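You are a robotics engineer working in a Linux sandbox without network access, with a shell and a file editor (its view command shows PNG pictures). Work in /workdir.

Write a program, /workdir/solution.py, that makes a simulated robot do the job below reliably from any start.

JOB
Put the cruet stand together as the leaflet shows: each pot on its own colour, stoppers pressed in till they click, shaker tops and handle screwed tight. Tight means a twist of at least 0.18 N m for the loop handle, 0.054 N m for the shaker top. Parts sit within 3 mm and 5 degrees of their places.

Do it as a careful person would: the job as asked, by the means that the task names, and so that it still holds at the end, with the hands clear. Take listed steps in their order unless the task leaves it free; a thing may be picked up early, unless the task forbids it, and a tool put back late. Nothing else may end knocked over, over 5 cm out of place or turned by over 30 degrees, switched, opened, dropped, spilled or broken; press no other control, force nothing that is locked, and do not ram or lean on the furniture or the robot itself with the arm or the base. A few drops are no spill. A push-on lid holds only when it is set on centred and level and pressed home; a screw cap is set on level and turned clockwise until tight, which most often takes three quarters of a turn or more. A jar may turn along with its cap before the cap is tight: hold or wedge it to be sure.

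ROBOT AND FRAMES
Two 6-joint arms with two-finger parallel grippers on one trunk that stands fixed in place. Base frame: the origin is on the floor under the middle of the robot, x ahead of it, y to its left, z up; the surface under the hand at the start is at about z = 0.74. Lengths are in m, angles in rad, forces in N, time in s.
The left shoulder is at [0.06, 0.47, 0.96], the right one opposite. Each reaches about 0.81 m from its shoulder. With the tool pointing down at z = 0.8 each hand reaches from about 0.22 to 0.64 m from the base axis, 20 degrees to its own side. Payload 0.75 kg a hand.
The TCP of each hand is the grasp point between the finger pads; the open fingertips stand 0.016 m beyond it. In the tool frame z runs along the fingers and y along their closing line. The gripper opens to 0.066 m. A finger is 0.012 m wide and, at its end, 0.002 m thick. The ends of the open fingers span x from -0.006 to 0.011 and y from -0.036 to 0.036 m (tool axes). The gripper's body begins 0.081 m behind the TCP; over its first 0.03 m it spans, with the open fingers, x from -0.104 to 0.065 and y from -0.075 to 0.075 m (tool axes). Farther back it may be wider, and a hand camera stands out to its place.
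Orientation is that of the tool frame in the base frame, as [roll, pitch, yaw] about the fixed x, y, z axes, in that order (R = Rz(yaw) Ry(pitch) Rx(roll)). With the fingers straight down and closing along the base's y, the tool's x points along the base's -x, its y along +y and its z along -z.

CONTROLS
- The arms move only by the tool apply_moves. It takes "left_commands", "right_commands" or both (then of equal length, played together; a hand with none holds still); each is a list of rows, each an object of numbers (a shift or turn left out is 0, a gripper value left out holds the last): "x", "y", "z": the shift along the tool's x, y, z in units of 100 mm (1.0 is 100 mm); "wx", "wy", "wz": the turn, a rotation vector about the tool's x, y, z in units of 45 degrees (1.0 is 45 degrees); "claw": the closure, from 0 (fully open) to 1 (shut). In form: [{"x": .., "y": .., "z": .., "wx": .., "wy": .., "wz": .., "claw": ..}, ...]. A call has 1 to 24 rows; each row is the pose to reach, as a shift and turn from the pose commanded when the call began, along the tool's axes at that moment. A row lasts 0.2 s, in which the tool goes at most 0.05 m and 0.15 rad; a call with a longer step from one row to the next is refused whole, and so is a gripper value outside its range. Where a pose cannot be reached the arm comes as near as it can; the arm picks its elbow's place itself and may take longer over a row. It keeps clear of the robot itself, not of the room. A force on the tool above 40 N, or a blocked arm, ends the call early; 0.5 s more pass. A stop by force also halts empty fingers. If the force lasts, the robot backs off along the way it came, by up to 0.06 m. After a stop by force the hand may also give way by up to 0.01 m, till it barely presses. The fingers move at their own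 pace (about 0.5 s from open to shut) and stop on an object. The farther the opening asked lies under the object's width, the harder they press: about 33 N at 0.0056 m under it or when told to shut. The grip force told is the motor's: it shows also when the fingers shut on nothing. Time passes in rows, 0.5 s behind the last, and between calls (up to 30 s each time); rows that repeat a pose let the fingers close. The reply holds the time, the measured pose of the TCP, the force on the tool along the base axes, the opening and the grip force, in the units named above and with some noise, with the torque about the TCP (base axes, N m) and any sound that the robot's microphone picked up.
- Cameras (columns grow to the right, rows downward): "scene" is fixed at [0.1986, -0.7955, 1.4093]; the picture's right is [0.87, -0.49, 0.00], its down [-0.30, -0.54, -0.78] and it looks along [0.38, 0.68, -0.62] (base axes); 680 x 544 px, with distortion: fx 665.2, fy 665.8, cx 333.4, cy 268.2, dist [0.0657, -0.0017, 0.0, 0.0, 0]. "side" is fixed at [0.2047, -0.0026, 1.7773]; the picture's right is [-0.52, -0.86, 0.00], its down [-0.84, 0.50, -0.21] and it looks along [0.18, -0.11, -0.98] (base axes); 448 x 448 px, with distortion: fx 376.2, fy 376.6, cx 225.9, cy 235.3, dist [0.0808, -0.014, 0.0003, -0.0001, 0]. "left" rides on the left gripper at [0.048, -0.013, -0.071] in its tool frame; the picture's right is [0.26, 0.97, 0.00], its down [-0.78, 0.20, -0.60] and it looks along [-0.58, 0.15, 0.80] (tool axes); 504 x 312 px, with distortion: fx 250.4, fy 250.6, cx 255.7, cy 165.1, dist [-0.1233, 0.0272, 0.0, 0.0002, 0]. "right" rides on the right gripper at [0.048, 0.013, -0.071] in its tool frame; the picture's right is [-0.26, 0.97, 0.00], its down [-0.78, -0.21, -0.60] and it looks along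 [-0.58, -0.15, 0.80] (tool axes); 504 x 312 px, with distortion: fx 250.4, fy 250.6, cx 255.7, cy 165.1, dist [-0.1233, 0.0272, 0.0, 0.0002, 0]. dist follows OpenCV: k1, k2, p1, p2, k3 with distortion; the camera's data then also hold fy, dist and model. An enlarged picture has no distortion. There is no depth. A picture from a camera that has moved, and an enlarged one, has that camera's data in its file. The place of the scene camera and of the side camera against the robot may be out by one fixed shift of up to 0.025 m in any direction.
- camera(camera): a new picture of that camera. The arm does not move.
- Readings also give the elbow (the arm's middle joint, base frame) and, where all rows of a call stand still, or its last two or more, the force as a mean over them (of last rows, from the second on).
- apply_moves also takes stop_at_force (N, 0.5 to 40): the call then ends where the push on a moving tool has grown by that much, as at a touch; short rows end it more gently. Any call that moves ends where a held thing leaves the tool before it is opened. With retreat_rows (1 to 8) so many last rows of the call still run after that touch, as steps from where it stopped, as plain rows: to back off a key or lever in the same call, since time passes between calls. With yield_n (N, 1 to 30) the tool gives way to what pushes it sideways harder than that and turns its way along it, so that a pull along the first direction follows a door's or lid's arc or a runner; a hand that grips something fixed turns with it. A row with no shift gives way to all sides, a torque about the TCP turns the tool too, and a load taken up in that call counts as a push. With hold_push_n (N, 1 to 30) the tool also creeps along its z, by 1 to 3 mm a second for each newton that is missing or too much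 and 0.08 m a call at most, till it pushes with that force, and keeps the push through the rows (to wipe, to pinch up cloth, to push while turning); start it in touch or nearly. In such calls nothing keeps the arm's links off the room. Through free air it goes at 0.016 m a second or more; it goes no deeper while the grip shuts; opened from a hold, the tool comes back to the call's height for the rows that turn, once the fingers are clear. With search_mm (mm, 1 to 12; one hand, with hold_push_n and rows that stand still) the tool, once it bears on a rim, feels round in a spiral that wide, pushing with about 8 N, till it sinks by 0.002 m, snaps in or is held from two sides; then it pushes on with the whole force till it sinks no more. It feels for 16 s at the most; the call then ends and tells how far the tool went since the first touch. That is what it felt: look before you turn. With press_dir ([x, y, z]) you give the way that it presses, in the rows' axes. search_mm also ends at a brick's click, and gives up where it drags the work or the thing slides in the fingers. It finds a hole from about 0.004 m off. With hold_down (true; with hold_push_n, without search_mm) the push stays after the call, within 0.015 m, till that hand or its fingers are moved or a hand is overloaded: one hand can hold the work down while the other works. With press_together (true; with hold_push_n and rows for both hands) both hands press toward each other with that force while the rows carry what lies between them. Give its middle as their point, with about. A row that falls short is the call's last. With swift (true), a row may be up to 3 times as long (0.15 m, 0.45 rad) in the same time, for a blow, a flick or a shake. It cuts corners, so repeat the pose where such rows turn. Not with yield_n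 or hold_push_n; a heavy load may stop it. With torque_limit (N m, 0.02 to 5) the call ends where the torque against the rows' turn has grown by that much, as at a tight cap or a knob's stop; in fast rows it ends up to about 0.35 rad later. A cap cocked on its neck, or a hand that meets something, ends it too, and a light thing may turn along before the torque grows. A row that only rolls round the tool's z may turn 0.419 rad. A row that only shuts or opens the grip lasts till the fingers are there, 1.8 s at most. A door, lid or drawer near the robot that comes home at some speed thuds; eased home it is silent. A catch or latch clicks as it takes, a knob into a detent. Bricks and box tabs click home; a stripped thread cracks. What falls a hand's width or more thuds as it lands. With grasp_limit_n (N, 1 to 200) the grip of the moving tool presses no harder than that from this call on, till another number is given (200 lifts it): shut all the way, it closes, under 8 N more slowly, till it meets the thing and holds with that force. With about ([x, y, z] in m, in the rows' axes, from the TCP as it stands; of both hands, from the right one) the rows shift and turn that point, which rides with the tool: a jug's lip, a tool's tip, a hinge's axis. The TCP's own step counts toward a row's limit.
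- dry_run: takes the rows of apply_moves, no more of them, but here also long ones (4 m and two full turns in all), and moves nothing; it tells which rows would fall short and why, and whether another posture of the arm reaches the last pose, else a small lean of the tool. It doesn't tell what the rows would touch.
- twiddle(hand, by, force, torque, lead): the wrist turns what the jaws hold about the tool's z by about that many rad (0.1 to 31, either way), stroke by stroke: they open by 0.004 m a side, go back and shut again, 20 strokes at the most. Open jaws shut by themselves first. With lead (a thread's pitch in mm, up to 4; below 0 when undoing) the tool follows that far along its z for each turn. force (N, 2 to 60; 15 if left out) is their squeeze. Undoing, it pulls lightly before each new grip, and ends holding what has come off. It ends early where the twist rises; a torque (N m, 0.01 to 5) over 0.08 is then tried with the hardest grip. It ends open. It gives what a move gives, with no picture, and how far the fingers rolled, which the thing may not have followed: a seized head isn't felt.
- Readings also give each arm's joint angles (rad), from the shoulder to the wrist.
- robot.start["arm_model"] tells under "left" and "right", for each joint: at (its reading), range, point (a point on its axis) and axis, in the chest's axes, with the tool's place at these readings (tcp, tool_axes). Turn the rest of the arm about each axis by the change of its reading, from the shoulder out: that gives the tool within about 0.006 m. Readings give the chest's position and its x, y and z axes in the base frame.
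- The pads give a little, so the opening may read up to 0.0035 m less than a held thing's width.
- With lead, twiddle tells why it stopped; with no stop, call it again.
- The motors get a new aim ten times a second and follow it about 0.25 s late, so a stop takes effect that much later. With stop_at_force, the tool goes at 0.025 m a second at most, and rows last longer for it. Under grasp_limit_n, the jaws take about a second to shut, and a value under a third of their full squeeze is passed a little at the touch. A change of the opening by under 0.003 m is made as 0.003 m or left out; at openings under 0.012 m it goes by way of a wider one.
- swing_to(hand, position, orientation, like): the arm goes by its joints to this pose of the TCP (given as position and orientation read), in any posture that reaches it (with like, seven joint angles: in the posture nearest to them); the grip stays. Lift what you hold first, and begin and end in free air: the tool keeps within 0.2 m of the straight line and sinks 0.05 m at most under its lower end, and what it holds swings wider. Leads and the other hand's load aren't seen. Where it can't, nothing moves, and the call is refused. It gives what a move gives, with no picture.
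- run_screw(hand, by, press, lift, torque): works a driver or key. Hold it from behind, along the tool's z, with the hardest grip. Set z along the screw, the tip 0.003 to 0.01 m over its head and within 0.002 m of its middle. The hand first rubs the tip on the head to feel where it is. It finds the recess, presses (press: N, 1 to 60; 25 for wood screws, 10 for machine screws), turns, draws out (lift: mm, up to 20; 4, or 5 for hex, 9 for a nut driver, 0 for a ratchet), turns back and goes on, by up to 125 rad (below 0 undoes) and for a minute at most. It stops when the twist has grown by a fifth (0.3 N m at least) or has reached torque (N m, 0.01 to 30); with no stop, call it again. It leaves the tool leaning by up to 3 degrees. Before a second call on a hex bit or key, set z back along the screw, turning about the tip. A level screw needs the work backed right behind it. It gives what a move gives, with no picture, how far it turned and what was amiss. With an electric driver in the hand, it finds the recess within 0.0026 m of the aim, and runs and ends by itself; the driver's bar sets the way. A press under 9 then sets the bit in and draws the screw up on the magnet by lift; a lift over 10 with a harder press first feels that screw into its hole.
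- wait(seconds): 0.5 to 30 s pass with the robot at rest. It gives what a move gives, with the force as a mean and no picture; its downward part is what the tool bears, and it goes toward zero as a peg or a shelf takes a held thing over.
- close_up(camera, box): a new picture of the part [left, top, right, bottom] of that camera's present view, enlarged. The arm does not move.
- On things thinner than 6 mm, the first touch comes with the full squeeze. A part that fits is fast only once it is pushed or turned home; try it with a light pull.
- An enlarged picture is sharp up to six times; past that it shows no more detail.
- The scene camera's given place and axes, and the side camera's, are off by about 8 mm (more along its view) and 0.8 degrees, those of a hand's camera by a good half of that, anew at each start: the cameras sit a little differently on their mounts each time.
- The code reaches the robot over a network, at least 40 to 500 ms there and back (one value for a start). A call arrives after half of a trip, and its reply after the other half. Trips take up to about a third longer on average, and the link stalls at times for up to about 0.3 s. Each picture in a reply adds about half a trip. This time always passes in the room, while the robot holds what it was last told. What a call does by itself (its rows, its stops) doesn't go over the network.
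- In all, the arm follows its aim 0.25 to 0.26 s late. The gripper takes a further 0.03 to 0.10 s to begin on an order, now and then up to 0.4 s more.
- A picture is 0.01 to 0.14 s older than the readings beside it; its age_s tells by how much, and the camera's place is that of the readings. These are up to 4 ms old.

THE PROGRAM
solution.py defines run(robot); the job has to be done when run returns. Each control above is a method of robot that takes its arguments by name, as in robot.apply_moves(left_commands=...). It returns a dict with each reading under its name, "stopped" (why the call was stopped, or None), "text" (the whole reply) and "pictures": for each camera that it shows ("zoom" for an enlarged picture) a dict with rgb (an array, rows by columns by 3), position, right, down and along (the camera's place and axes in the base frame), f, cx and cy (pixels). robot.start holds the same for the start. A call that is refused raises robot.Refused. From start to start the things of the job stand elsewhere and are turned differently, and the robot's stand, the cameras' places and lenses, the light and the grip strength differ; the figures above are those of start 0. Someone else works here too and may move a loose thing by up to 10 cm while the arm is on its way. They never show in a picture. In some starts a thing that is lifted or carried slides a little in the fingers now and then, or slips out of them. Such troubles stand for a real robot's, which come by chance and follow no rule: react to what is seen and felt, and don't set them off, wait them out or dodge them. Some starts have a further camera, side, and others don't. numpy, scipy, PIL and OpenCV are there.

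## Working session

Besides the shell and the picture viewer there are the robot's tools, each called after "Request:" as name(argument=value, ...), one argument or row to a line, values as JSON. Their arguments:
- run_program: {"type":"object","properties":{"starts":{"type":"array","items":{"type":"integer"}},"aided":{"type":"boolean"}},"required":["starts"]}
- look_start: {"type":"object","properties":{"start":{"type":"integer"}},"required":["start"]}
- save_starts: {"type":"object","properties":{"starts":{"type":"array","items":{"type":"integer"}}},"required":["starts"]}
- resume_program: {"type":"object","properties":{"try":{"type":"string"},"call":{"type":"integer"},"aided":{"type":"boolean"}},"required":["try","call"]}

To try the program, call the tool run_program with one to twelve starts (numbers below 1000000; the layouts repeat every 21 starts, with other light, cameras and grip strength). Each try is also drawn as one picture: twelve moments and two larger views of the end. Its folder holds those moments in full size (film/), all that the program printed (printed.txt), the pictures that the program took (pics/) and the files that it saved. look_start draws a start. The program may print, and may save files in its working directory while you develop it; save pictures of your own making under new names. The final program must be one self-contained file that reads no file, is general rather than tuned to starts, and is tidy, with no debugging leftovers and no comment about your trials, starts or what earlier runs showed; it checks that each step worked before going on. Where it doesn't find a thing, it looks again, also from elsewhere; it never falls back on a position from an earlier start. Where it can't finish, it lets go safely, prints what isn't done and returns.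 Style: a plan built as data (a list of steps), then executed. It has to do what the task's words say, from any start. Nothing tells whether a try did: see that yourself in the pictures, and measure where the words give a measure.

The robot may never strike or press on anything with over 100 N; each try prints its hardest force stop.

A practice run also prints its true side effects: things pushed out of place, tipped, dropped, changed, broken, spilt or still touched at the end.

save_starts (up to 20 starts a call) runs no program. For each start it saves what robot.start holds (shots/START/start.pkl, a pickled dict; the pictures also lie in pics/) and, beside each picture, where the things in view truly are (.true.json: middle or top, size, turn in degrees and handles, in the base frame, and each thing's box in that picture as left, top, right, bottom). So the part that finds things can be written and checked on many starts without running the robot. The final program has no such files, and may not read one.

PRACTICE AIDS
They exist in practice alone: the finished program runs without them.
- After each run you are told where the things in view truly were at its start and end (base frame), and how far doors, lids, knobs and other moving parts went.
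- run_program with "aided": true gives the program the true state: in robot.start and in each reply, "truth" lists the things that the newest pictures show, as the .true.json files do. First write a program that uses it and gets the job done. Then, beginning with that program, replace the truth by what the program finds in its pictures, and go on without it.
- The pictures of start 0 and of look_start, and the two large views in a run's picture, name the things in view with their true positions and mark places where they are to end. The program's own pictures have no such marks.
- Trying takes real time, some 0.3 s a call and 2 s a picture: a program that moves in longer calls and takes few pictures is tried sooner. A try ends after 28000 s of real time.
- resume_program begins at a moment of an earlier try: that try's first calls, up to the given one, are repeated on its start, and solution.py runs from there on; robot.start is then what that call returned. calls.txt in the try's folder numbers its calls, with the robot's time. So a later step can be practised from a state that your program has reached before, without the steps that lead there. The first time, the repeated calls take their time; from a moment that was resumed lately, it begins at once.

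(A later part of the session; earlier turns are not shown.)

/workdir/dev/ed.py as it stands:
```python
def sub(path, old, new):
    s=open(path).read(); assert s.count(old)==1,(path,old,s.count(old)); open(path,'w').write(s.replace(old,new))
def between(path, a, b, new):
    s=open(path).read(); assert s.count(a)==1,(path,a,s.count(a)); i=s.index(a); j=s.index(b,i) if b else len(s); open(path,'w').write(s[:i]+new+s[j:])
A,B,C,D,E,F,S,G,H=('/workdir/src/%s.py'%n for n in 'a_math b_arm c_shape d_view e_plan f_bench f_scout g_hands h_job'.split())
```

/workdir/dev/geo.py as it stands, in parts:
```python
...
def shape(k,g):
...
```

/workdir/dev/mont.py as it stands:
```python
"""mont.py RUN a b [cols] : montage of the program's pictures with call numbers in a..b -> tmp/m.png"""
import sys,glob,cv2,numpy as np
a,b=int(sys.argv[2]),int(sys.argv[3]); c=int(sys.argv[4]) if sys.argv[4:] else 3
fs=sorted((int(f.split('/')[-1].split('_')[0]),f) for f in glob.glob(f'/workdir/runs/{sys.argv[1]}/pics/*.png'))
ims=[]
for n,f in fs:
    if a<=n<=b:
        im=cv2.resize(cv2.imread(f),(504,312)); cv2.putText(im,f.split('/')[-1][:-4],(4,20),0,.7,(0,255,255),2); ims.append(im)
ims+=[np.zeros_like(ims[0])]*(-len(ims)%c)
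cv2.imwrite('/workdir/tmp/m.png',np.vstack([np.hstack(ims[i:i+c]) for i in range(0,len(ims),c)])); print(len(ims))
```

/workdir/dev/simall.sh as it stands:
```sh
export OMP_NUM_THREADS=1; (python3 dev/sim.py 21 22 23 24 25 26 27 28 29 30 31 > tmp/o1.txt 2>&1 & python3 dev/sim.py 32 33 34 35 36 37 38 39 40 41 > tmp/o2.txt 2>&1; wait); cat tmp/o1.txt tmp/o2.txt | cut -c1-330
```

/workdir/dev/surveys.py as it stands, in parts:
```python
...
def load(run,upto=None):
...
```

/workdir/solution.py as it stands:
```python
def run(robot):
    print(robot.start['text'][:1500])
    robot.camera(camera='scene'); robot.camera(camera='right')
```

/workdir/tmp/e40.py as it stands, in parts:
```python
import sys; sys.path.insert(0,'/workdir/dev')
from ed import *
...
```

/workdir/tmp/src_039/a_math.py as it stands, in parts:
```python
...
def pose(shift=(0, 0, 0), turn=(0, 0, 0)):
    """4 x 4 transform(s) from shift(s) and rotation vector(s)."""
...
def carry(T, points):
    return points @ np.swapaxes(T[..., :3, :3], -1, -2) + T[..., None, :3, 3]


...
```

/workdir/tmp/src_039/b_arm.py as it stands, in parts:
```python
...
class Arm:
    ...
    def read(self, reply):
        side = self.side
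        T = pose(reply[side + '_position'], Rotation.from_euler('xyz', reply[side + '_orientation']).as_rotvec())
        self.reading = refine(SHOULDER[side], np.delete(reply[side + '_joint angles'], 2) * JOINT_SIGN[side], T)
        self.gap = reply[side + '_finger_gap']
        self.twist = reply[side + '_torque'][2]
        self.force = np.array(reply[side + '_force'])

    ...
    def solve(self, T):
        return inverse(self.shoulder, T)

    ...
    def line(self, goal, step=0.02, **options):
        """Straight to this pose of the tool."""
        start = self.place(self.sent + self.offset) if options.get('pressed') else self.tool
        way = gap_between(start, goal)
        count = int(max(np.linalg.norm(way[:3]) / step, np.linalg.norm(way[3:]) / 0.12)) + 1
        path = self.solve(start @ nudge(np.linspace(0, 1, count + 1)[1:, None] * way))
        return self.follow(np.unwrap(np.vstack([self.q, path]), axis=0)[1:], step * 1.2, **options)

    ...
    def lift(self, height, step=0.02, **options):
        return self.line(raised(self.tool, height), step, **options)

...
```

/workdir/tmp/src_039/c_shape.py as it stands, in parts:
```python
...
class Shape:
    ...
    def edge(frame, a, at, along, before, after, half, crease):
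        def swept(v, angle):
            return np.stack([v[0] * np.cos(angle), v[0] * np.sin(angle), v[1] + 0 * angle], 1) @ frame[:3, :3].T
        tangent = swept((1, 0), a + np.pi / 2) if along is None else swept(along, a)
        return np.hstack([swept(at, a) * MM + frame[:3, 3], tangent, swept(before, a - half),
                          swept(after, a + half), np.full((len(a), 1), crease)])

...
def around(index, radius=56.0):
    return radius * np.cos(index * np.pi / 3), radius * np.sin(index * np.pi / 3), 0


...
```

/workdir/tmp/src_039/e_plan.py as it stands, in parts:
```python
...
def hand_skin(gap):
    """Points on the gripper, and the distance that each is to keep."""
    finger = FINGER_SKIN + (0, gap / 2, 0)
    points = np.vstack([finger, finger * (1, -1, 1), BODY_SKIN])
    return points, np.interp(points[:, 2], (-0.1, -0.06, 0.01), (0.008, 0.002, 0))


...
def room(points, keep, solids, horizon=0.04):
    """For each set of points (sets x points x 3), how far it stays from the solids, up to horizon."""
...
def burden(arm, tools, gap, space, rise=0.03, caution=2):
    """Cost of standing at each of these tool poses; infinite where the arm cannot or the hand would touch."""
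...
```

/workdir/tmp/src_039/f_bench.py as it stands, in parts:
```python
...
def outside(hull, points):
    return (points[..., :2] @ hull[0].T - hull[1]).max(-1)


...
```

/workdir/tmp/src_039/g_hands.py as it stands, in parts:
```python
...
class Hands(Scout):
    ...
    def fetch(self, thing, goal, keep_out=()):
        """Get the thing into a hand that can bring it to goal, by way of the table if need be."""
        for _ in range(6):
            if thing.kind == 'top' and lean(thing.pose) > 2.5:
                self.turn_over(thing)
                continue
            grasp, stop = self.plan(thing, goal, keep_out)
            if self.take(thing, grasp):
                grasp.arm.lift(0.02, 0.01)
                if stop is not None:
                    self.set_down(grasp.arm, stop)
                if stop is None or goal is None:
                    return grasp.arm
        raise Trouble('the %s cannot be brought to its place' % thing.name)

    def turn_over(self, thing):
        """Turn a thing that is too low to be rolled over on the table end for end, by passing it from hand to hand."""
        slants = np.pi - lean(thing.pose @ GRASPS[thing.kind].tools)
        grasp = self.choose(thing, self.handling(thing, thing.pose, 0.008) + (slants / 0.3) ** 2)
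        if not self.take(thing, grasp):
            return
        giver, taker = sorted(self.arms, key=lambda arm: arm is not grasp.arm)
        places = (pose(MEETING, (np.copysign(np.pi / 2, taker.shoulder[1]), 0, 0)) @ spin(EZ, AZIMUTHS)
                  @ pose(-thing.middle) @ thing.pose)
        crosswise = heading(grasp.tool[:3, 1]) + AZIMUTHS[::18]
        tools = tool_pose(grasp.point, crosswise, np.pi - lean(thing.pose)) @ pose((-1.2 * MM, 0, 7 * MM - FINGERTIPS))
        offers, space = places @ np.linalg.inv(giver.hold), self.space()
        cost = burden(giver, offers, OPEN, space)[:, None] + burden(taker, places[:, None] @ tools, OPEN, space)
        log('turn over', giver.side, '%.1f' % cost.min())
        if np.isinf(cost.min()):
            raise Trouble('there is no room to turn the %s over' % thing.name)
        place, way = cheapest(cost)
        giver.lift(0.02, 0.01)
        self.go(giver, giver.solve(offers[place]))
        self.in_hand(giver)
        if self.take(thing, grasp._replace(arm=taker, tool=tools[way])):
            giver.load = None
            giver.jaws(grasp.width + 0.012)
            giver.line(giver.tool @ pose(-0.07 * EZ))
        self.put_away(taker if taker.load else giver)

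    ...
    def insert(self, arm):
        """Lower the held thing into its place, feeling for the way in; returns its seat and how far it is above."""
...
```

```bash
cd /workdir; cp tmp/final_041.py solution.py; sed -n 80,140p dev/harness.py; for d in runs/037_*; do echo $d; grep -h "DROP\|  found\|FAILED" $d/log.txt | awk '/DROP/{p=1} p' | cut -c1-110 | awk '/DROP/{if(l)print l; print; l=""; next} /FAILED/{print; next} {l=$0} END{print l}'; done | head -130
```

```text
        job.withdraw(); print('END calls',r.n,'real %.0f'%(time.time()-t0))
    except Exception:
        log(traceback.format_exc()); print(traceback.format_exc()[-500:])
class Forgetter(Job):
    """loses each listed thing once, just after it was let go in its place"""
    tolose={'collar','gallery','vinegar cruet','oil stopper','salt shaker','first top','crock','liner','lid','handle'}
    def let_go(s,arm,T):
        thing=arm.load; fit=super().let_go(arm,T)
        if thing.name in s.tolose and not thing.fitted and np.linalg.norm((T-thing.seat)[:3,3])<.01:
            s.tolose=s.tolose-{thing.name}; log('FORGET',thing.name); raise Lost(thing)
        return fit
class Flipper(Job):
    def flip(s,thing):
        if thing.strayed: return
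        s.make_room(thing); s.turn_over(thing); log('FLIPPED',lean(thing.pose)/DEG); s.park(s.arms[0]); s.park(s.arms[1]); raise Lost(thing)
    def right(s,thing):
        if getattr(thing,'righted',0): return
        log('RIGHTING',lean(thing.pose)/DEG); s.make_room(thing); s.fetch(thing,None); thing.righted=1; log('RIGHTED',lean(thing.pose)/DEG)
class Slipper(Job):
    """lets each listed thing go once, in the middle of its first carry"""
    def standing(s,*skip): return [t for t in super().standing(*skip) if t.pose[0,3]<2]
    def go(s,arm,goal):
        thing=arm.load
        if not (thing and thing.name in s.todrop and not thing.fitted and np.linalg.norm((arm.place(goal)-arm.tool)[:3,3])>.09): return super().go(arm,goal)
        s.todrop.remove(thing.name); k=int(s.rng.integers(1,9)); way=s.way(arm,goal)
        def rows(moves,claw=None,**o):
            scaled=np.reshape(moves,(-1,6))/np.repeat([.1,np.pi/4],3); j=min(k,len(scaled)-2)
            rr=[dict(zip(('x','y','z','wx','wy','wz'),map(float,r))) for r in scaled[:j+1]]
            rr[-1]['claw']=float(np.clip(1-(arm.grasp.width+.008)/.066,0,1))
            arm.load=None; arm.call('apply_moves',**{arm.side+'_commands':rr}); arm.sent=arm.reading; return 'drop'
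        arm.rows=rows
        try: arm.follow(way)
        finally: del arm.rows
        thing.pose=arm.tool@arm.hold; log('DROP',thing.name,'row',k,thing.middle*1e3,'%.0f'%(lean(thing.pose)/DEG))
        arm.jaws(0); raise Lost(thing)
def slips(robot,names,skip=('screw','click'),tries=4):
    r=Rec(robot); REC[:]=[r]; LOG[:]=[_log]; t0=time.time(); job=Slipper(r); job.todrop=set(names); job.rng=np.random.default_rng(START)
    plan=[p for p in PLAN if p[0] not in skip]; import h_job; h_job.TRIES=tries; h_job.print=lambda *a:None
    try:
        while True:
            job.failures=0; left,trouble=job.carry_out(plan)
            if not left: break
            print('FAILED',left[0],trouble,r.n); log('FAILED',left[0],trouble)
            try: job.recover(None)
            except Trouble: break
            gone={t.name for t in job.missing()} or {left[0][1]}
            if gone&{'base','collar','gallery'}: break
            for _ in range(2): gone|={t.name for t in job.things.values() if t.guide and t.guide.name in gone}
            plan=[p for p in plan if p[1] not in gone]
            for t in job.missing(): t.pose=pose((3,0,0)); t.stuck=True
        job.withdraw(); print('END calls',r.n,'real %.0f'%(time.time()-t0))
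    except Exception:
        log(traceback.format_exc()); print(traceback.format_exc()[-500:])
runs/037_start24
[156 283] DROP salt shaker row 4 [ 311.66 -107.39  902.76] 0
[173 309]   found salt shaker 0.65 [ 309.46 -100.86  770.57] 0
[290 502] DROP collar row 3 [ 523.55 -176.47  888.58] 0
[307 524]   found collar 0.52 [ 526.05 -176.86  755.07] 1
[437 720] DROP oil cruet row 7 [ 329.34 -186.07  922.14] 8
[611 1067]   found sauce cruet 0.59 [ 408.64 -257.46  794.27] 1
[622 1093] DROP sauce cruet row 4 [ 411.12 -246.5   925.79] 0
[638 1113]   found sauce cruet 0.58 [ 408.41 -257.32  794.28] 0
[749 1300] DROP vinegar stopper row 7 [437.1  173.8  884.09] 91
[766 1323]   found vinegar stopper 0.55 [440.02 193.27 750.16] 92
[939 1571] DROP second top row 5 [333.41 -43.57 874.14] 1
[1185 2370] FAILED ('fit', 'second top') the second top is not where it was expected
[1180 2338]   found second top 0.55 [ 312.49 -321.48  753.24] 151
[1200 2390] DROP crock row 2 [ 288.03 -167.94  871.84] 0
[1329 2602] FAILED ('fit', 'lid') no hand can take the lid and move it as it has to be moved
[1218 2417]   found crock 0.64 [ 316.16 -129.13  757.3 ] 89
[1345 2630] DROP handle row 5 [387.3  291.43 878.46] 87
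[1367 2668]   found handle 0.36 [377.14 297.15 756.06] 99
runs/037_start27
[251 396] DROP gallery row 1 [639.14 271.48 829.11] 1
[267 418]   found gallery 0.55 [637.98 271.33 750.22] 0
[399 609] DROP vinegar cruet row 6 [ 603.44 -188.05  916.9 ] 19
[416 630]   found vinegar cruet 0.61 [ 702.8  -140.94  760.4 ] 91
[525 794] DROP oil stopper row 2 [333.09 198.5  853.27] 92
[542 813]   found oil stopper 0.53 [332.23 199.37 749.57] 91
[616 908] DROP sauce stopper row 3 [320.15  72.01 882.13] 92
[634 938]   found sauce stopper 0.56 [330.16 104.67 750.47] 94
[742 1097] DROP pepper shaker row 8 [ 513.62 -135.68  902.25] 19
[758 1114]   found pepper shaker 0.49 [ 598.83 -151.46  757.7 ] 90
[834 1241] DROP first top row 1 [ 357.8  -157.76  832.63] 1
[856 1280]   found first top 0.49 [ 356.36 -155.71  749.48] 0
[968 1434] DROP liner row 5 [486.42   8.62 935.26] 2
[987 1463]   found liner 0.45 [506.2  -15.85 765.23] 0
[1054 1563] DROP lid row 3 [ 497.82 -234.24  882.27] 0
[1070 1582]   found lid 0.63 [ 498.11 -233.69  752.71] 1
[1120 1648] DROP handle row 4 [438.4  308.16 882.96] 91
[1144 1684]   found handle 0.31 [442.28 312.7  758.05] 98
runs/037_start32
[169 303] DROP collar row 8 [396.41 472.91 882.48] 6
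[325 905] FAILED ('fit', 'collar') the collar is not where it was expected
[321 868]   found collar 0.28 [235.09 402.12 753.86] 104
runs/037_start35
[187 310] DROP sauce stopper row 1 [399.9  -90.42 825.46] 91
[333 520]   found gallery 0.59 [661.85 226.8  749.38] 0
[345 541] DROP gallery row 3 [661.82 228.47 881.81] 0
[362 563]   found gallery 0.60 [661.02 227.47 749.97] 0
[482 753] DROP vinegar cruet row 7 [650.65 -53.32 921.22] 24
[507 784] FAILED ('fit', 'vinegar cruet') no hand can take the vinegar cruet and move it as it has to be moved
[499 770]   found vinegar cruet 0.64 [685.02  26.76 760.59] 90
[557 843] DROP oil stopper row 4 [308.94 186.17 877.83] 92
[575 867]   found oil stopper 0.58 [302.36 185.41 750.18] 91
[675 1005] DROP pepper shaker row 8 [ 378.87 -117.76  945.07] 0
[711 1084]   found pepper shaker 0.57 [ 394.41 -196.36  757.61] 90
[754 1172] DROP first top row 8 [ 424.08 -113.28  917.98] 1
[792 1237]   found first top 0.62 [ 500.91 -267.66  749.31] 179
[924 1420] DROP liner row 2 [ 321.02 -148.86  867.16] 0
[941 1439]   found liner 0.54 [ 354.14 -162.1   755.95] 85
[986 1502] DROP lid row 8 [ 620.39 -160.71  883.38] 12
[1002 1517]   found lid 0.59 [ 534.57 -181.8   753.26] 1
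[1046 1578] DROP handle row 1 [346.98  98.42 827.82] 98
[1071 1623]   found handle 0.38 [346.89  99.12 754.41] 99
runs/037_start38
[214 420] DROP collar row 2 [676.99 176.26 863.77] 0
[231 442]   found collar 0.62 [677.68 148.82 749.97] 90
[367 669] DROP oil cruet row 4 [ 655.59 -152.51  930.56] 0
[384 692]   found oil cruet 0.55 [ 690.21 -183.97  793.44] 0
[470 844] DROP sauce cruet row 3 [ 585.5  -315.6   929.54] 0
[688 1713] FAILED ('fit', 'sauce cruet') the sauce cruet is nowhere to be seen
[641 1482]   found sauce cruet 0.28 [775.46 -78.2  775.8 ] 71
[737 1825] DROP vinegar stopper row 2 [390.78  32.59 852.39] 92
[755 1861]   found vinegar stopper 0.61 [389.64  32.49 749.88] 91
[801 1941] DROP salt shaker row 4 [ 415.56 -192.93  910.61] 0
[818 1965]   found salt shaker 0.76 [ 400.15 -224.7   769.89] 0
[928 2141] DROP second top row 6 [ 391.37 -219.45  877.63] 1
[944 2161]   found second top 0.61 [ 440.45 -227.55  749.89] 180
[1027 2309] DROP crock row 4 [ 586.03 -165.37  926.32] 0
[1045 2338]   found crock 0.66 [ 585.46 -162.87  765.86] 180
[1215 2635] DROP lid row 6 [ 450.67 -149.5   924.  ] 0
[1292 2851]   found sauce stopper 0.27 [791.94 -36.23 751.52] 69
[1373 3033] DROP handle row 1 [337.27 179.65 827.56] 90
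[1606 4000] FAILED ('fit', 'handle') the sauce stopper is nowhere to be seen
[1543 3728]   found sauce stopper 0.28 [448.9  467.69 750.18] 92
runs/037_start41
[134 237] DROP lid row 6 [ 370.04 -106.42  884.74] 4
[151 258]   found lid 0.64 [ 343.97 -130.95  750.98] 128
[271 431] DROP gallery row 8 [509.47  47.15 878.89] 1
[288 447]   found gallery 0.54 [523.05  77.09 750.18] 0
[475 672] DROP vinegar cruet row 7 [653.61   5.59 934.57] 27
[503 719] FAILED ('fit', 'vinegar cruet') no hand can take the vinegar cruet and move it as it has to be moved
[495 706]   found vinegar cruet 0.56 [700.5  83.  761.2] 90
[550 777] DROP oil stopper row 7 [324.35  78.48 848.97] 73
[798 1650] FAILED ('fit', 'oil stopper') no hand can take the oil stopper and move it as it has to be moved
[798 1650]   found oil stopper 0.30 [802.46  96.89 759.56] 152
[818 1706] DROP sauce stopper row 6 [330.38 208.1  882.4 ] 90
[884 1781]   found salt shaker 0.71 [630.31 130.42 757.23] 91
[937 1858] DROP pepper shaker row 2 [ 607.16 -122.01  871.31] 0
[954 1880]   found pepper shaker 0.62 [ 573.18 -147.55  757.92] 90
[1025 1980] DROP first top row 3 [359.62  10.98 856.78] 0
[1050 2022]   found first top 0.52 [360.53 -13.22 752.27] 158
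[1206 2259] DROP liner row 7 [ 396.03 -145.47  887.66] 0
[1223 2277]   found liner 0.62 [ 327.53 -171.77  755.57] 84
[1338 2470] DROP handle row 3 [413.52 191.35 883.83] 91
[1356 2492]   found handle 0.48 [421.54 188.89 750.5 ] 91
```

```bash
cd /workdir; for d in runs/02[6-8]_* runs/03[01]_* runs/03[89]_*; do python3 - "$d" <<'EOF'
import sys,re
d=sys.argv[1]; L=open(d+'/log.txt').read().split('\n'); last=''
for i,l in enumerate(L):
    if '] take ' in l: last=l
    if 'left the tool' in l: print(d[5:],'LEFT',l[:12],'|',last[:120])
EOF
done; echo; grep -h "take handle" runs/02[6-8]_*/log.txt runs/03[01]_*/log.txt runs/03[89]_*/log.txt | cut -c1-125 | sed 's/^\[[0-9 ]*\] //' | head -60; grep -h "] take " runs/02[6-8]_*/log.txt runs/03[01]_*/log.txt runs/03[89]_*/log.txt | wc -l
```

```text
027_start51 LEFT [225 393]    | [223 390] take crock left miss [-0.46  0.36  0.17] gap 34.8 of 52 at [1.12 0.73 8.04] tilt 50 q [-50.  64.  49.  24.  19
027_start83 LEFT [757 1058]   | [755 1055] take second top right miss [-0.98 -0.89 -0.45] gap 34.3 of 52 at [ 2.01 -1.36  9.21] tilt 10 q [29. 56. 58. -
027_start83 LEFT [1003 1331]  | [1001 1330] take handle left miss [-0.41 -0.75  0.24] gap 11.6 of 29 at [ 1.75 -0.86 11.33] tilt 80 q [ -42.   48.   75.
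028_start83 LEFT [486 670]    | [484 668] take sauce stopper left miss [ 0.34 -0.92 -0.51] gap 18.4 of 36 at [ 1.48 -0.67 12.22] tilt 70 q [-37.  18. 14
028_start83 LEFT [916 1200]   | [914 1197] take crock right miss [-0.8   0.58  1.2 ] gap 34.8 of 52 at [ 2.15 -0.25  7.43] tilt 0 q [32. 47. 69.  0. 65.
028_start83 LEFT [942 1241]   | [940 1239] take crock right miss [-0.14 -0.08  0.48] gap 34.8 of 52 at [ 1.78  0.16 10.46] tilt 80 q [ 28.  35.  99.   1
030_start112 LEFT [348 622]    | [346 618] take vinegar cruet right miss [-0.82  0.33 -0.04] gap 22.4 of 38 at [ 2.24 -0.26  7.8 ] tilt 10 q [ 31.  22. 1
030_start119 LEFT [252 500]    | [250 495] take gallery left miss [-0.23  0.3   0.37] gap 20.7 of 37 at [ 0.98 -0.04  8.31] tilt 40 q [-37.  54.  73.  52
030_start119 LEFT [805 1412]   | [804 1410] take second top right miss [-0.28 -0.67  1.5 ] gap 34.3 of 52 at [1.85 0.27 7.61] tilt 10 q [ 41.  31. 110.  
038_start214 LEFT [594 873]    | [592 870] take pepper shaker right miss [-0.14 -2.2   0.61] gap 34.8 of 52 at [-1.19  1.5  10.81] tilt 30 q [ 14.  52.  
038_start219 LEFT [776 1112]   | [775 1110] take first top right miss [ 0.21 -0.44 -0.32] gap 34.7 of 48 at [-1.15  0.64  8.18] tilt 30 q [  58.   65.   
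038_start220 LEFT [868 1152]   | [866 1150] take liner right miss [-0.43  0.22  1.14] gap 34.2 of 52 at [ 1.76 -0.27  7.09] tilt 0 q [ 31.  25. 109.   0.
038_start224 LEFT [1251 1760]  | [1249 1758] take handle left miss [-0.3  -0.17 -1.11] gap 11.9 of 29 at [2.32 1.44 9.29] tilt 60 q [ -67.   38.  107.   
039_start229 LEFT [304 602]    | [302 598] take gallery left miss [ 0.4 -1.1  0.5] gap 21.4 of 37 at [ 0.87 -1.44  8.6 ] tilt 0 q [-25.  40.  90.  -0.  5
039_start229 LEFT [878 1501]   | [761 1328] take first top right miss [-0.05  0.78  1.06] gap 34.7 of 52 at [1.97 1.87 7.85] tilt 20 q [50. 40. 93. 23. 5

take handle right miss [ 0.57 -0.14 -0.28] gap 11.5 of 25 at [ 2.16 -0.35 11.93] tilt 60 q [ 59.  56.  64.  26.  3
take handle left miss [-0.18  0.8  -0.71] gap 11.9 of 29 at [ 1.36 -0.82 12.81] tilt 60 q [ -70.   54.   68.   35. 
take handle left miss [-1.17  0.47 -1.16] gap 11.8 of 29 at [ 1.26 -1.48 10.01] tilt 70 q [-27.  55.  66. -24.  7
take handle left miss [0.25 0.39 0.3 ] gap 12.8 of 31 at [ 1.18  0.42 15.85] tilt 80 q [ -39.   42.   85.    5.  
take handle left miss [ 0.08  1.01 -1.77] gap 11.8 of 29 at [ 1.92  1.42 14.03] tilt 80 q [-56.  46.  78.  15.  4
take handle left miss [-1.08 -0.27  0.27] gap 11.9 of 29 at [ 2.13  0.58 11.72] tilt 80 q [ -61.   49.   72.   13. 
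take handle left miss [-1.82 -1.25  0.07] gap 11.9 of 29 at [ 2.6   0.23 11.59] tilt 60 q [ -51.   47.   83.   39
take handle left miss [1.06 0.46 0.62] gap 11.6 of 29 at [ 1.74 -0.52 11.53] tilt 60 q [-15.  57.  62. -13.  95. 1
take handle left miss [-0.72 -0.49 -0.38] gap 11.4 of 29 at [ 0.63 -0.12  9.19] tilt 70 q [ -4.  27. 120. -18.  5
take handle left miss [-0.31 -1.11 -1.37] gap 11.8 of 29 at [ 1.65  0.77 13.49] tilt 90 q [ -15.   30.  111.  -12
take handle left miss [-0.41 -0.75  0.24] gap 11.6 of 29 at [ 1.75 -0.86 11.33] tilt 80 q [ -42.   48.   75.    5
take handle right miss [0.79 0.3  0.34] gap 11.9 of 29 at [ 2.46  1.97 11.37] tilt 70 q [ 65.  48.  77. -21.  36.
take handle left miss [-0.83 -1.61  0.83] gap 11.6 of 21 at [-0.42  0.53 11.62] tilt 90 q [-53.  37.  96.  -4.  5
take handle left miss [-0.25 -0.4   0.3 ] gap 11.7 of 29 at [1.61 0.24 8.33] tilt 80 q [ -44.   54.   63.    4.  
take handle left miss [-1.76  1.42 -0.8 ] gap 11.9 of 29 at [ 0.89  1.42 13.64] tilt 60 q [ -38.   49.   79.   34
take handle left miss [-0.57  0.08  0.53] gap 11.5 of 29 at [ 0.66 -0.68  8.8 ] tilt 60 q [-15.  58.  62. -13.  95
take handle left miss [0.22 0.56 0.07] gap 12.0 of 29 at [ 1.54  0.82 12.25] tilt 90 q [-45.  58.  54.   0.  72.  
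take handle left miss [-0.44  0.8  -0.62] gap 11.8 of 29 at [ 2.52 -0.49 12.78] tilt 80 q [-37.  44.  83. -12.  46
take handle right miss [-1.42 -0.67 -1.58] gap 11.7 of 29 at [ 2.77 -0.24  9.84] tilt 70 q [ 71.  60.  55. -30.  
take handle left miss [-0.03 -0.44 -1.27] gap 11.9 of 29 at [2.29 0.81 8.85] tilt 60 q [-27.  54.  72. -16.  89. 1
take handle right miss [-0.02  0.67  4.31] gap 11.8 of 29 at [1.55 1.32 7.95] tilt 90 q [  50.   63.   44.    2.   
take handle right miss [-1.54 -1.    0.88] gap 11.8 of 29 at [ 0.8  -1.15 11.31] tilt 60 q [ 44.  55.  67. -38.  
take handle left miss [0.42 0.04 0.5 ] gap 11.8 of 29 at [ 1.36 -0.28  7.38] tilt 80 q [ -53.   34.  104.   16.   
take handle left miss [-0.94 -0.25 -1.09] gap 11.9 of 29 at [ 1.9  -1.49 12.8 ] tilt 70 q [-18.  21. 134. -54.  28
take handle right miss [ 0.17  0.19 -0.13] gap 11.9 of 25 at [ 1.51  0.11 12.62] tilt 90 q [  59.   56.   56.    4
take handle left miss [1.09 1.24 0.04] gap 11.9 of 29 at [ 2.3   0.01 11.69] tilt 60 q [ -1.  26. 133. -42.  47. 
take handle left miss [ 0.5   0.49 -0.76] gap 11.7 of 21 at [ 1.09 -0.47  9.54] tilt 80 q [ -50.   38.   96.    7
take handle left miss [-0.64  1.31 -2.19] gap 11.5 of 29 at [ 0.43 -0.83 11.27] tilt 80 q [ -44.   54.   63.    3
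take handle left miss [-0.67  0.48  0.02] gap 11.9 of 29 at [ 1.57 -1.39 12.32] tilt 60 q [-11.  24. 136. -71.  35
take handle left miss [ 0.18 -0.18 -1.52] gap 12.1 of 29 at [ 0.71  0.01 13.51] tilt 90 q [-45.  58.  54.   0.  72
take handle left miss [ 0.7  -0.16 -0.91] gap 12.1 of 29 at [ 1.56  0.14 13.14] tilt 80 q [-37.  44.  83. -13.  4
take handle left miss [-0.28  0.16  0.48] gap 12.1 of 29 at [ 1.61 -1.65 12.1 ] tilt 70 q [-33.  42.  89. -31.  3
take handle left miss [-0.3  -0.17 -1.11] gap 11.9 of 29 at [2.32 1.44 9.29] tilt 60 q [ -67.   38.  107.   67.  
take handle left miss [-0.4  -0.99 -0.87] gap 11.9 of 29 at [1.88 0.87 9.27] tilt 60 q [ -68.   39.  105.   62.  
take handle right miss [ 0.43  0.01 -0.11] gap 11.5 of 25 at [ 0.74  0.62 12.41] tilt 90 q [  59.   55.   58.    3
take handle right miss [ 0.19 -1.04  0.27] gap 11.7 of 25 at [ 2.01  0.94 11.81] tilt 60 q [ 59.  57.  63.  26.  3
take handle left miss [ 1.03 -0.48 -0.47] gap 11.7 of 21 at [ 1.67  1.33 12.78] tilt 90 q [-56.  33. 104.   2.  4
take handle left miss [-0.32  0.38  0.78] gap 11.7 of 29 at [ 0.98  0.11 11.74] tilt 70 q [ -7.  21. 136. -36.  38
take handle left miss [-0.44  1.13 -1.12] gap 11.5 of 29 at [2.13 0.15 9.52] tilt 60 q [-30.  33. 113. -48.  43. 1
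take handle left miss [-0.56  0.85 -1.11] gap 11.8 of 29 at [ 1.75 -0.64 10.05] tilt 60 q [-27.  54.  70. -16.  90
take handle right miss [1.32 1.14 3.82] gap 11.9 of 29 at [ 1.99 -0.61  8.76] tilt 90 q [  50.   63.   43.    2.   
take handle right miss [-0.08 -0.65  1.02] gap 11.6 of 29 at [ 0.88  1.17 11.55] tilt 80 q [ 53.  44.  83. -14.  
832
```

View /workdir/tmp/ends41.png

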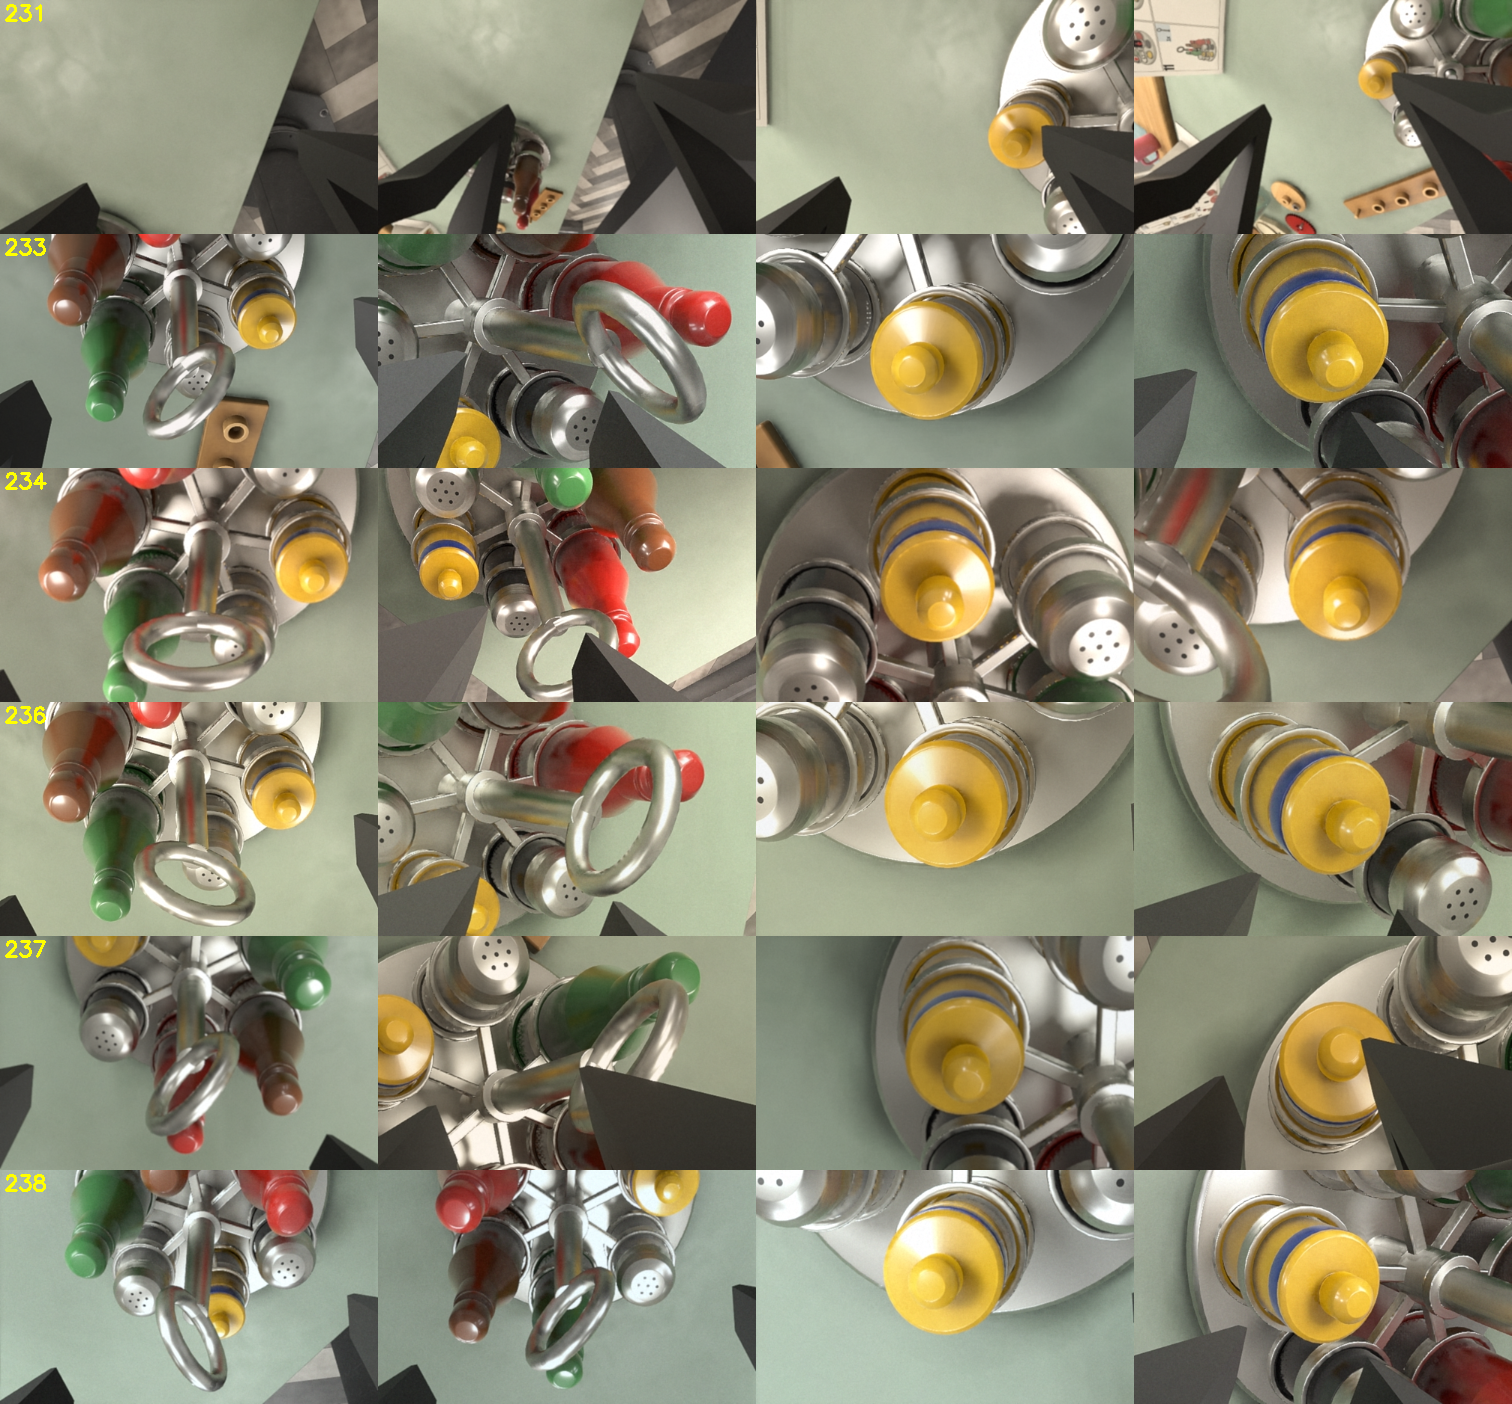

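```bash
cd /workdir; for s in 236 238; do ls runs/041_start$s/pics | grep png | sed 's/.png//' | sort -n | tail -32 | tr '\n' ' '; echo; done; python3 - <<'EOF'
import glob,cv2,numpy as np
rows=[]
for s in (236,238):
    fs=sorted(glob.glob(f'/workdir/runs/041_start{s}/pics/*.png'),key=lambda f:int(f.split('/')[-1].split('_')[0]))[-26:-6]
    ims=[]
    for f in fs:
        im=cv2.resize(cv2.imread(f),(300,186)); cv2.putText(im,f'{s} '+f.split('/')[-1][:-4],(4,16),0,.5,(0,255,255),1); ims.append(im)
    rows+=[np.hstack(ims[i:i+5]) for i in range(0,20,5)]
cv2.imwrite('/workdir/tmp/m.png',np.vstack(rows))
EOF
```

```text
1074_right 1081_zoom 1083_zoom 1097_zoom 1101_zoom 1103_right 1112_zoom 1115_zoom 1132_zoom 1136_zoom 1138_right 1146_zoom 1149_zoom 1164_zoom 1168_zoom 1170_right 1186_zoom 1188_left 1192_zoom 1194_right 1197_zoom 1202_zoom 1207_zoom 1209_left 1217_zoom 1219_zoom 1250_zoom 1256_zoom 1415_zoom 1421_zoom 1427_zoom 1432_zoom 
968_right 977_zoom 979_zoom 991_zoom 997_zoom 999_right 1009_zoom 1012_zoom 1029_zoom 1033_zoom 1035_right 1044_zoom 1047_zoom 1058_zoom 1065_zoom 1067_left 1084_zoom 1086_left 1089_zoom 1091_left 1096_zoom 1099_zoom 1104_zoom 1106_left 1118_zoom 1120_zoom 1133_zoom 1139_zoom 1300_zoom 1303_zoom 1306_zoom 1311_zoom 
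```

View /workdir/tmp/m.png

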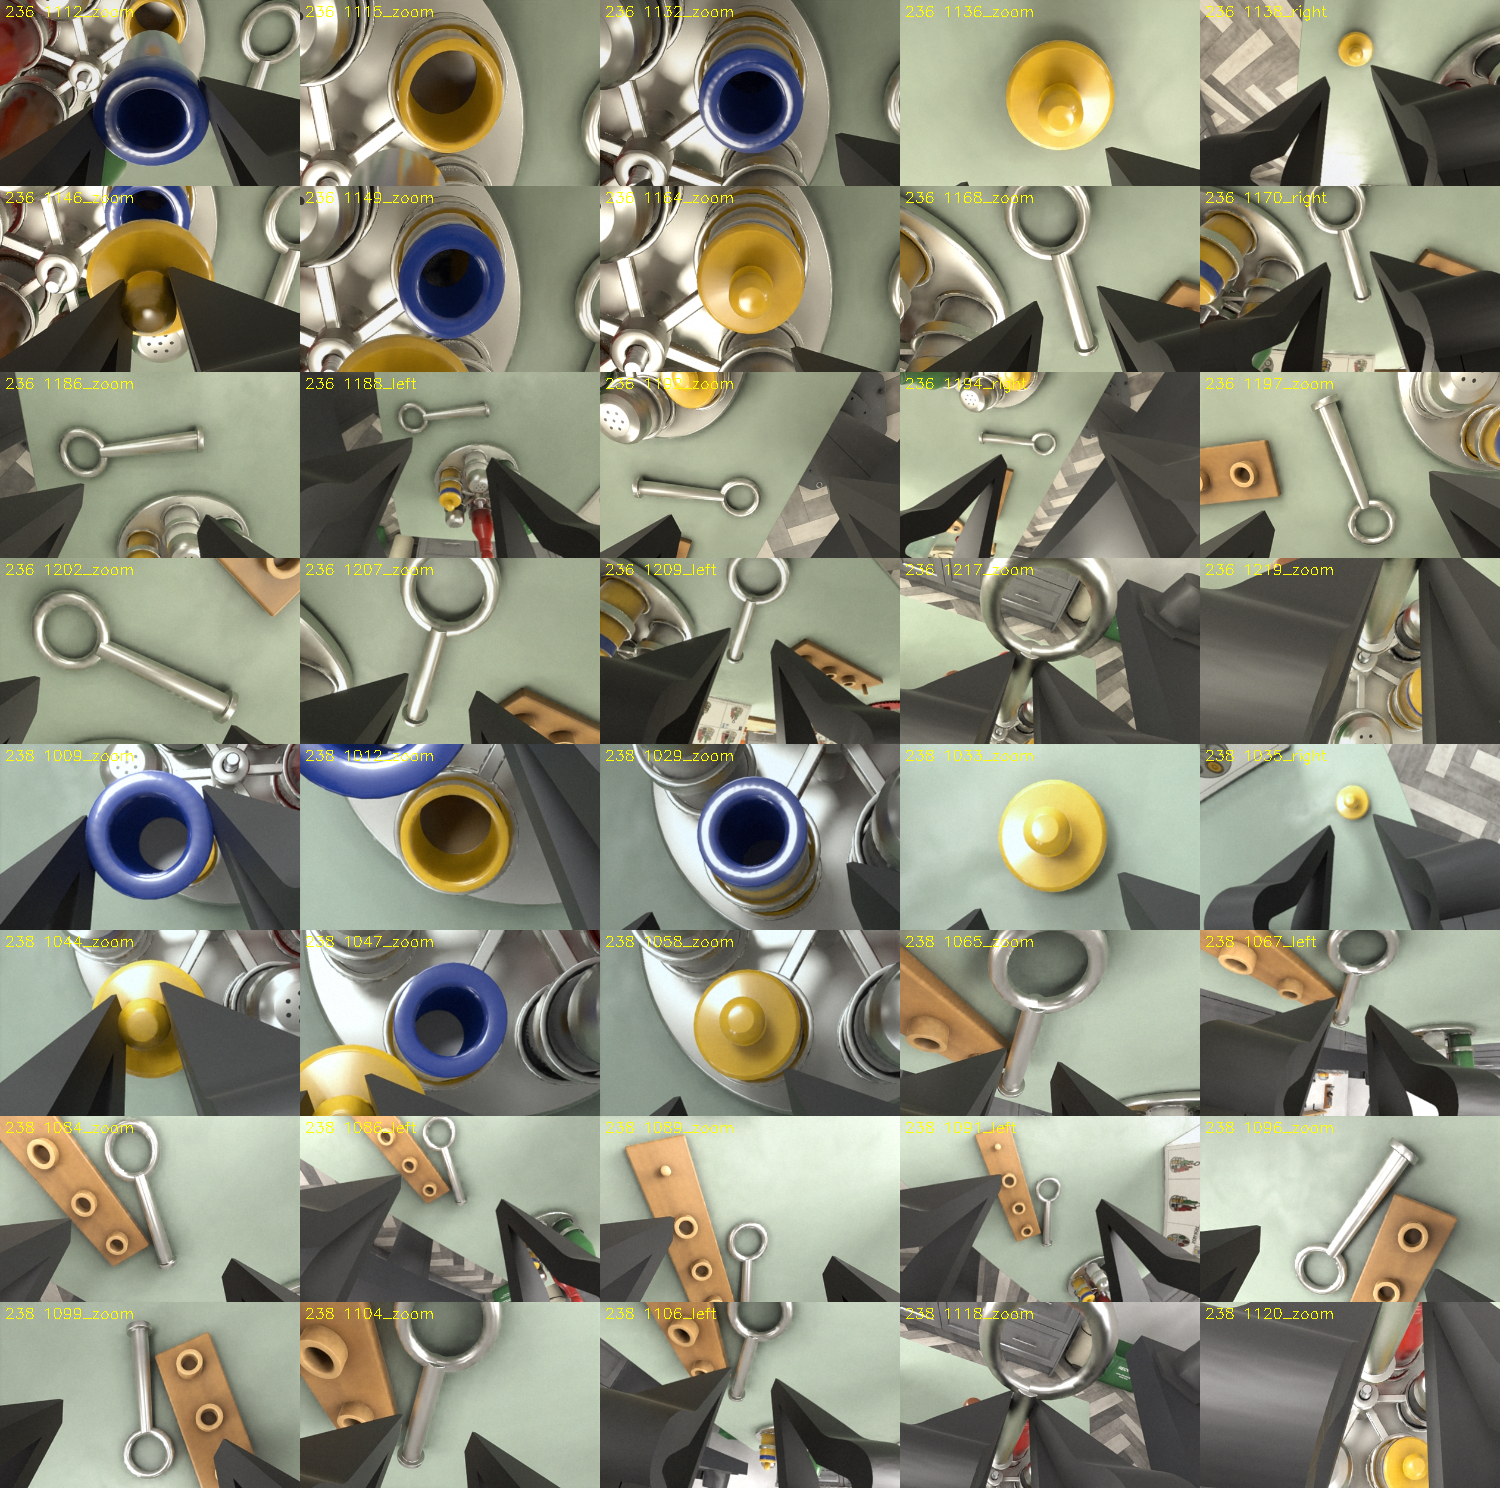

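```bash
cd /workdir; python3 - <<'EOF'
import glob
for s,pic in ((231,1209),(236,1170),(236,1209),(238,1067),(238,1106)):
    d=f'/workdir/runs/041_start{s}'
    nums=sorted(int(f.split('/')[-1].split('_')[0]) for f in glob.glob(d+'/pics/*.png')); nums=[n for n in nums if n>0]
    calls=[l.split() for l in open(d+'/calls.txt')]
    cams=[i for i,c in enumerate(calls) if c[3] in('camera','close_up')]
    i=cams[nums.index(pic)]
    print(s,pic,calls[i][0],[('%.1f'%(float(calls[k][1])-float(calls[k-1][1])))+('' if calls[k][3]=='apply_moves' else calls[k][3][0]) for k in range(i+1,i+20)])
EOF
```

```text
231 1209 1150 ['1.4', '0.8', '1.1', '0.9', '1.0', '1.1', '2.5', '0.9', '1.2', '0.9', '1.4', '1.0', '1.5', '1.6', '1.2w', '0.1c', '1.3w', '0.2c', '2.0']
236 1170 1103 ['1.8', '1.3', '1.4', '1.2', '1.4', '1.6', '2.9', '1.2', '1.2', '1.2', '1.4', '1.6', '6.2', '4.5', '1.5w', '0.5c', '1.7w', '0.5c', '5.4']
236 1209 1141 ['1.9', '1.5', '1.2', '1.4', '1.7', '5.6', '1.5w', '0.5c', '4.6w', '0.5c', '2.1', '1.6', '1.3', '1.2', '1.2', '1.3', '1.3', '1.6', '1.2']
238 1067 1008 ['1.2', '1.2', '1.1', '0.9', '0.9', '1.1', '1.1', '1.8', '0.9', '1.1', '0.9', '1.1', '1.4', '1.1', '2.6', '1.2w', '0.2c', '1.3w', '0.2c']
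238 1106 1046 ['1.6', '1.3', '0.9', '1.1', '1.0', '0.9', '1.3', '1.3', '5.7', '3.1', '1.2w', '0.2c', '1.6w', '0.2c', '1.7', '1.1', '1.2', '0.9', '1.1']
```

```bash
cd /workdir; cp -r src tmp/src_041; grep -n "def around" -A4 src/*.py; cat > tmp/e41.py <<'EOF'
import sys; sys.path.insert(0,'/workdir/dev')
from ed import *
sub(G,'''                grasp.arm.lift(0.02, 0.01)
                if stop is not None:
''','''                grasp.arm.lift(0.02, 0.01)
                self.draw_in(grasp.arm)
                if stop is not None:
''')
sub(G,'''    def turn_over(self, thing):
''','''    def draw_in(self, arm):
        """From the margin of the patch, rise at a slant toward its middle, so as not to carry over the table's edge."""
        shares, (skin, keep) = np.linspace(0, 1, 9), hand_skin(arm.gap)
        ways = np.array([around(i / 4, radius) + 85 * EZ for i in range(24) for radius in (55, 95)]) * MM
        tools, space = pose(ways[:, None] * shares[:, None]) @ arm.tool, self.space()
        clearance = np.minimum(room(carry(tools, skin), keep, space.solids),
                               room(carry(tools @ arm.hold, arm.load.shape.skin), 0.008, space.solids))
        free = (clearance > 0.018 * shares).all(1) & np.isfinite(burden(arm, tools[:, 1:], arm.gap, space)).all(1)
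        free &= np.abs(arm.solve(tools) - arm.q).max((1, 2)) < 0.7
        depths = np.minimum(-outside(self.field, arm.load.middle + np.vstack([ways, 0 * EZ])), 0.1)
        gains = free * (depths[:-1] - depths[-1] - 0.1 * np.linalg.norm(ways[:, :2], axis=1))
        log('draw_in', arm.load.name, 'depth %.0f gain %.0f free %d' % (depths[-1] * 1e3, gains.max() * 1e3, free.sum()), ways[gains.argmax()] * 1e3)
        if gains.max() > 0.02:
            arm.line(tools[gains.argmax(), -1], 0.03)

    def turn_over(self, thing):
''')
EOF
python3 tmp/e41.py; awk 'length>120 && !/# dev$/ && !/^ *log\(/ {print FILENAME": "FNR}' src/*.py; time bash dev/simall.sh; cat tmp/sim_{21..41}.txt | grep draw_in | awk '{for(i=1;i<=NF;i++){if($i=="depth")d=$(i+1); if($i=="gain")g=$(i+1)}; n++; if(d<50){m++; if(g>20){k++; s+=g}}} END{print n" picks; near margin "m"; drawn in "k" mean gain "s/k}'; grep -h draw_in tmp/sim_21.txt
```

```text
src/c_shape.py:125:def around(index, radius=56.0):
src/c_shape.py-126-    return radius * np.cos(index * np.pi / 3), radius * np.sin(index * np.pi / 3), 0
src/c_shape.py-127-
src/c_shape.py-128-
src/c_shape.py-129-def finger_skin():
Traceback (most recent call last):
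  File "/workdir/dev/sim.py", line 3, in <module>
    from h_job import *; import pickle,rec,dv,time,types
                         ^^^^^^^^^^^^^^^^^^^^^^^^^^^^^^^
  File "/workdir/dev/dv.py", line 2, in <module>
    from d_view import *; import rec; from mont import mont
                                      ^^^^^^^^^^^^^^^^^^^^^
  File "/workdir/dev/mont.py", line 9, in <module>
    ims+=[np.zeros_like(ims[0])]*(-len(ims)%c)
                        ~~~^^^
IndexError: list index out of range
Traceback (most recent call last):
  File "/workdir/dev/sim.py", line 3, in <module>
    from h_job import *; import pickle,rec,dv,time,types
                         ^^^^^^^^^^^^^^^^^^^^^^^^^^^^^^^
  File "/workdir/dev/dv.py", line 2, in <module>
    from d_view import *; import rec; from mont import mont
                                      ^^^^^^^^^^^^^^^^^^^^^
  File "/workdir/dev/mont.py", line 9, in <module>
    ims+=[np.zeros_like(ims[0])]*(-len(ims)%c)
                        ~~~^^^
IndexError: list index out of range
real	0m1.775s
user	0m3.194s
sys	0m0.112s
awk: cmd. line:1: fatal: division by zero attempted
```

```bash
cd /workdir; mv dev/mont.py dev/pics.py; grep -n "mont(" dev/*.py tmp/*.py | cut -c1-170 | head -12
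```

```text
dev/at0.py:12:mont(ims,3,'tmp/m.png',[int(s)%21 for s in sys.argv[1:]],scale=.58)
dev/at1.py:16:  mont(ims,4,'tmp/m.png',range(21,42),scale=.6)
dev/cal1.py:22:  mont([draw(f.view,[(SHAPES['base'],f.pose)],1.2) for c,f in fits[::2]],3,'tmp/m.png')
dev/cov.py:9:mont(ims,2,'tmp/m.png',sys.argv[1:])
dev/dim.py:29:    mont([draw(d['view'],[(SHAPES[d['kind']],d['pose'])],1,blind=False) for d in S],3,'tmp/m.png')
dev/dim4.py:13:    if show: mont(ims,3,'tmp/m.png')
dev/fing.py:11:    mont([draw(v,[],1) for v in V[4:8]+V[8:12]],4,'tmp/m.png',['%.1f'%(v.gap*1e3) for v in V[4:12]],scale=.8)
dev/fing2.py:19:mont(ims,5,'tmp/m.png',['z=%d'%z for z in (14,10,4,-4,-12,-20,-28,-36,-44,-52)])
dev/fits.py:33:    ims=ims[:16]; mont(ims,2 if len(ims)<5 else 3 if len(ims)<10 else 4,'tmp/m.png',lab,scale=1 if len(ims)<10 else .78)
dev/handcal.py:42:    if ims: mont(ims[:9],3,'/workdir/tmp/m.png')
dev/hc2.py:68:  mont([draw(D['c'],[(sh,D['o'],D['R'])],1.3) for D in data[:3]+data[4:7]],3,'/workdir/tmp/m.png')
dev/lay.py:14:mont(ims,4,'tmp/m.png',scale=.75)
```

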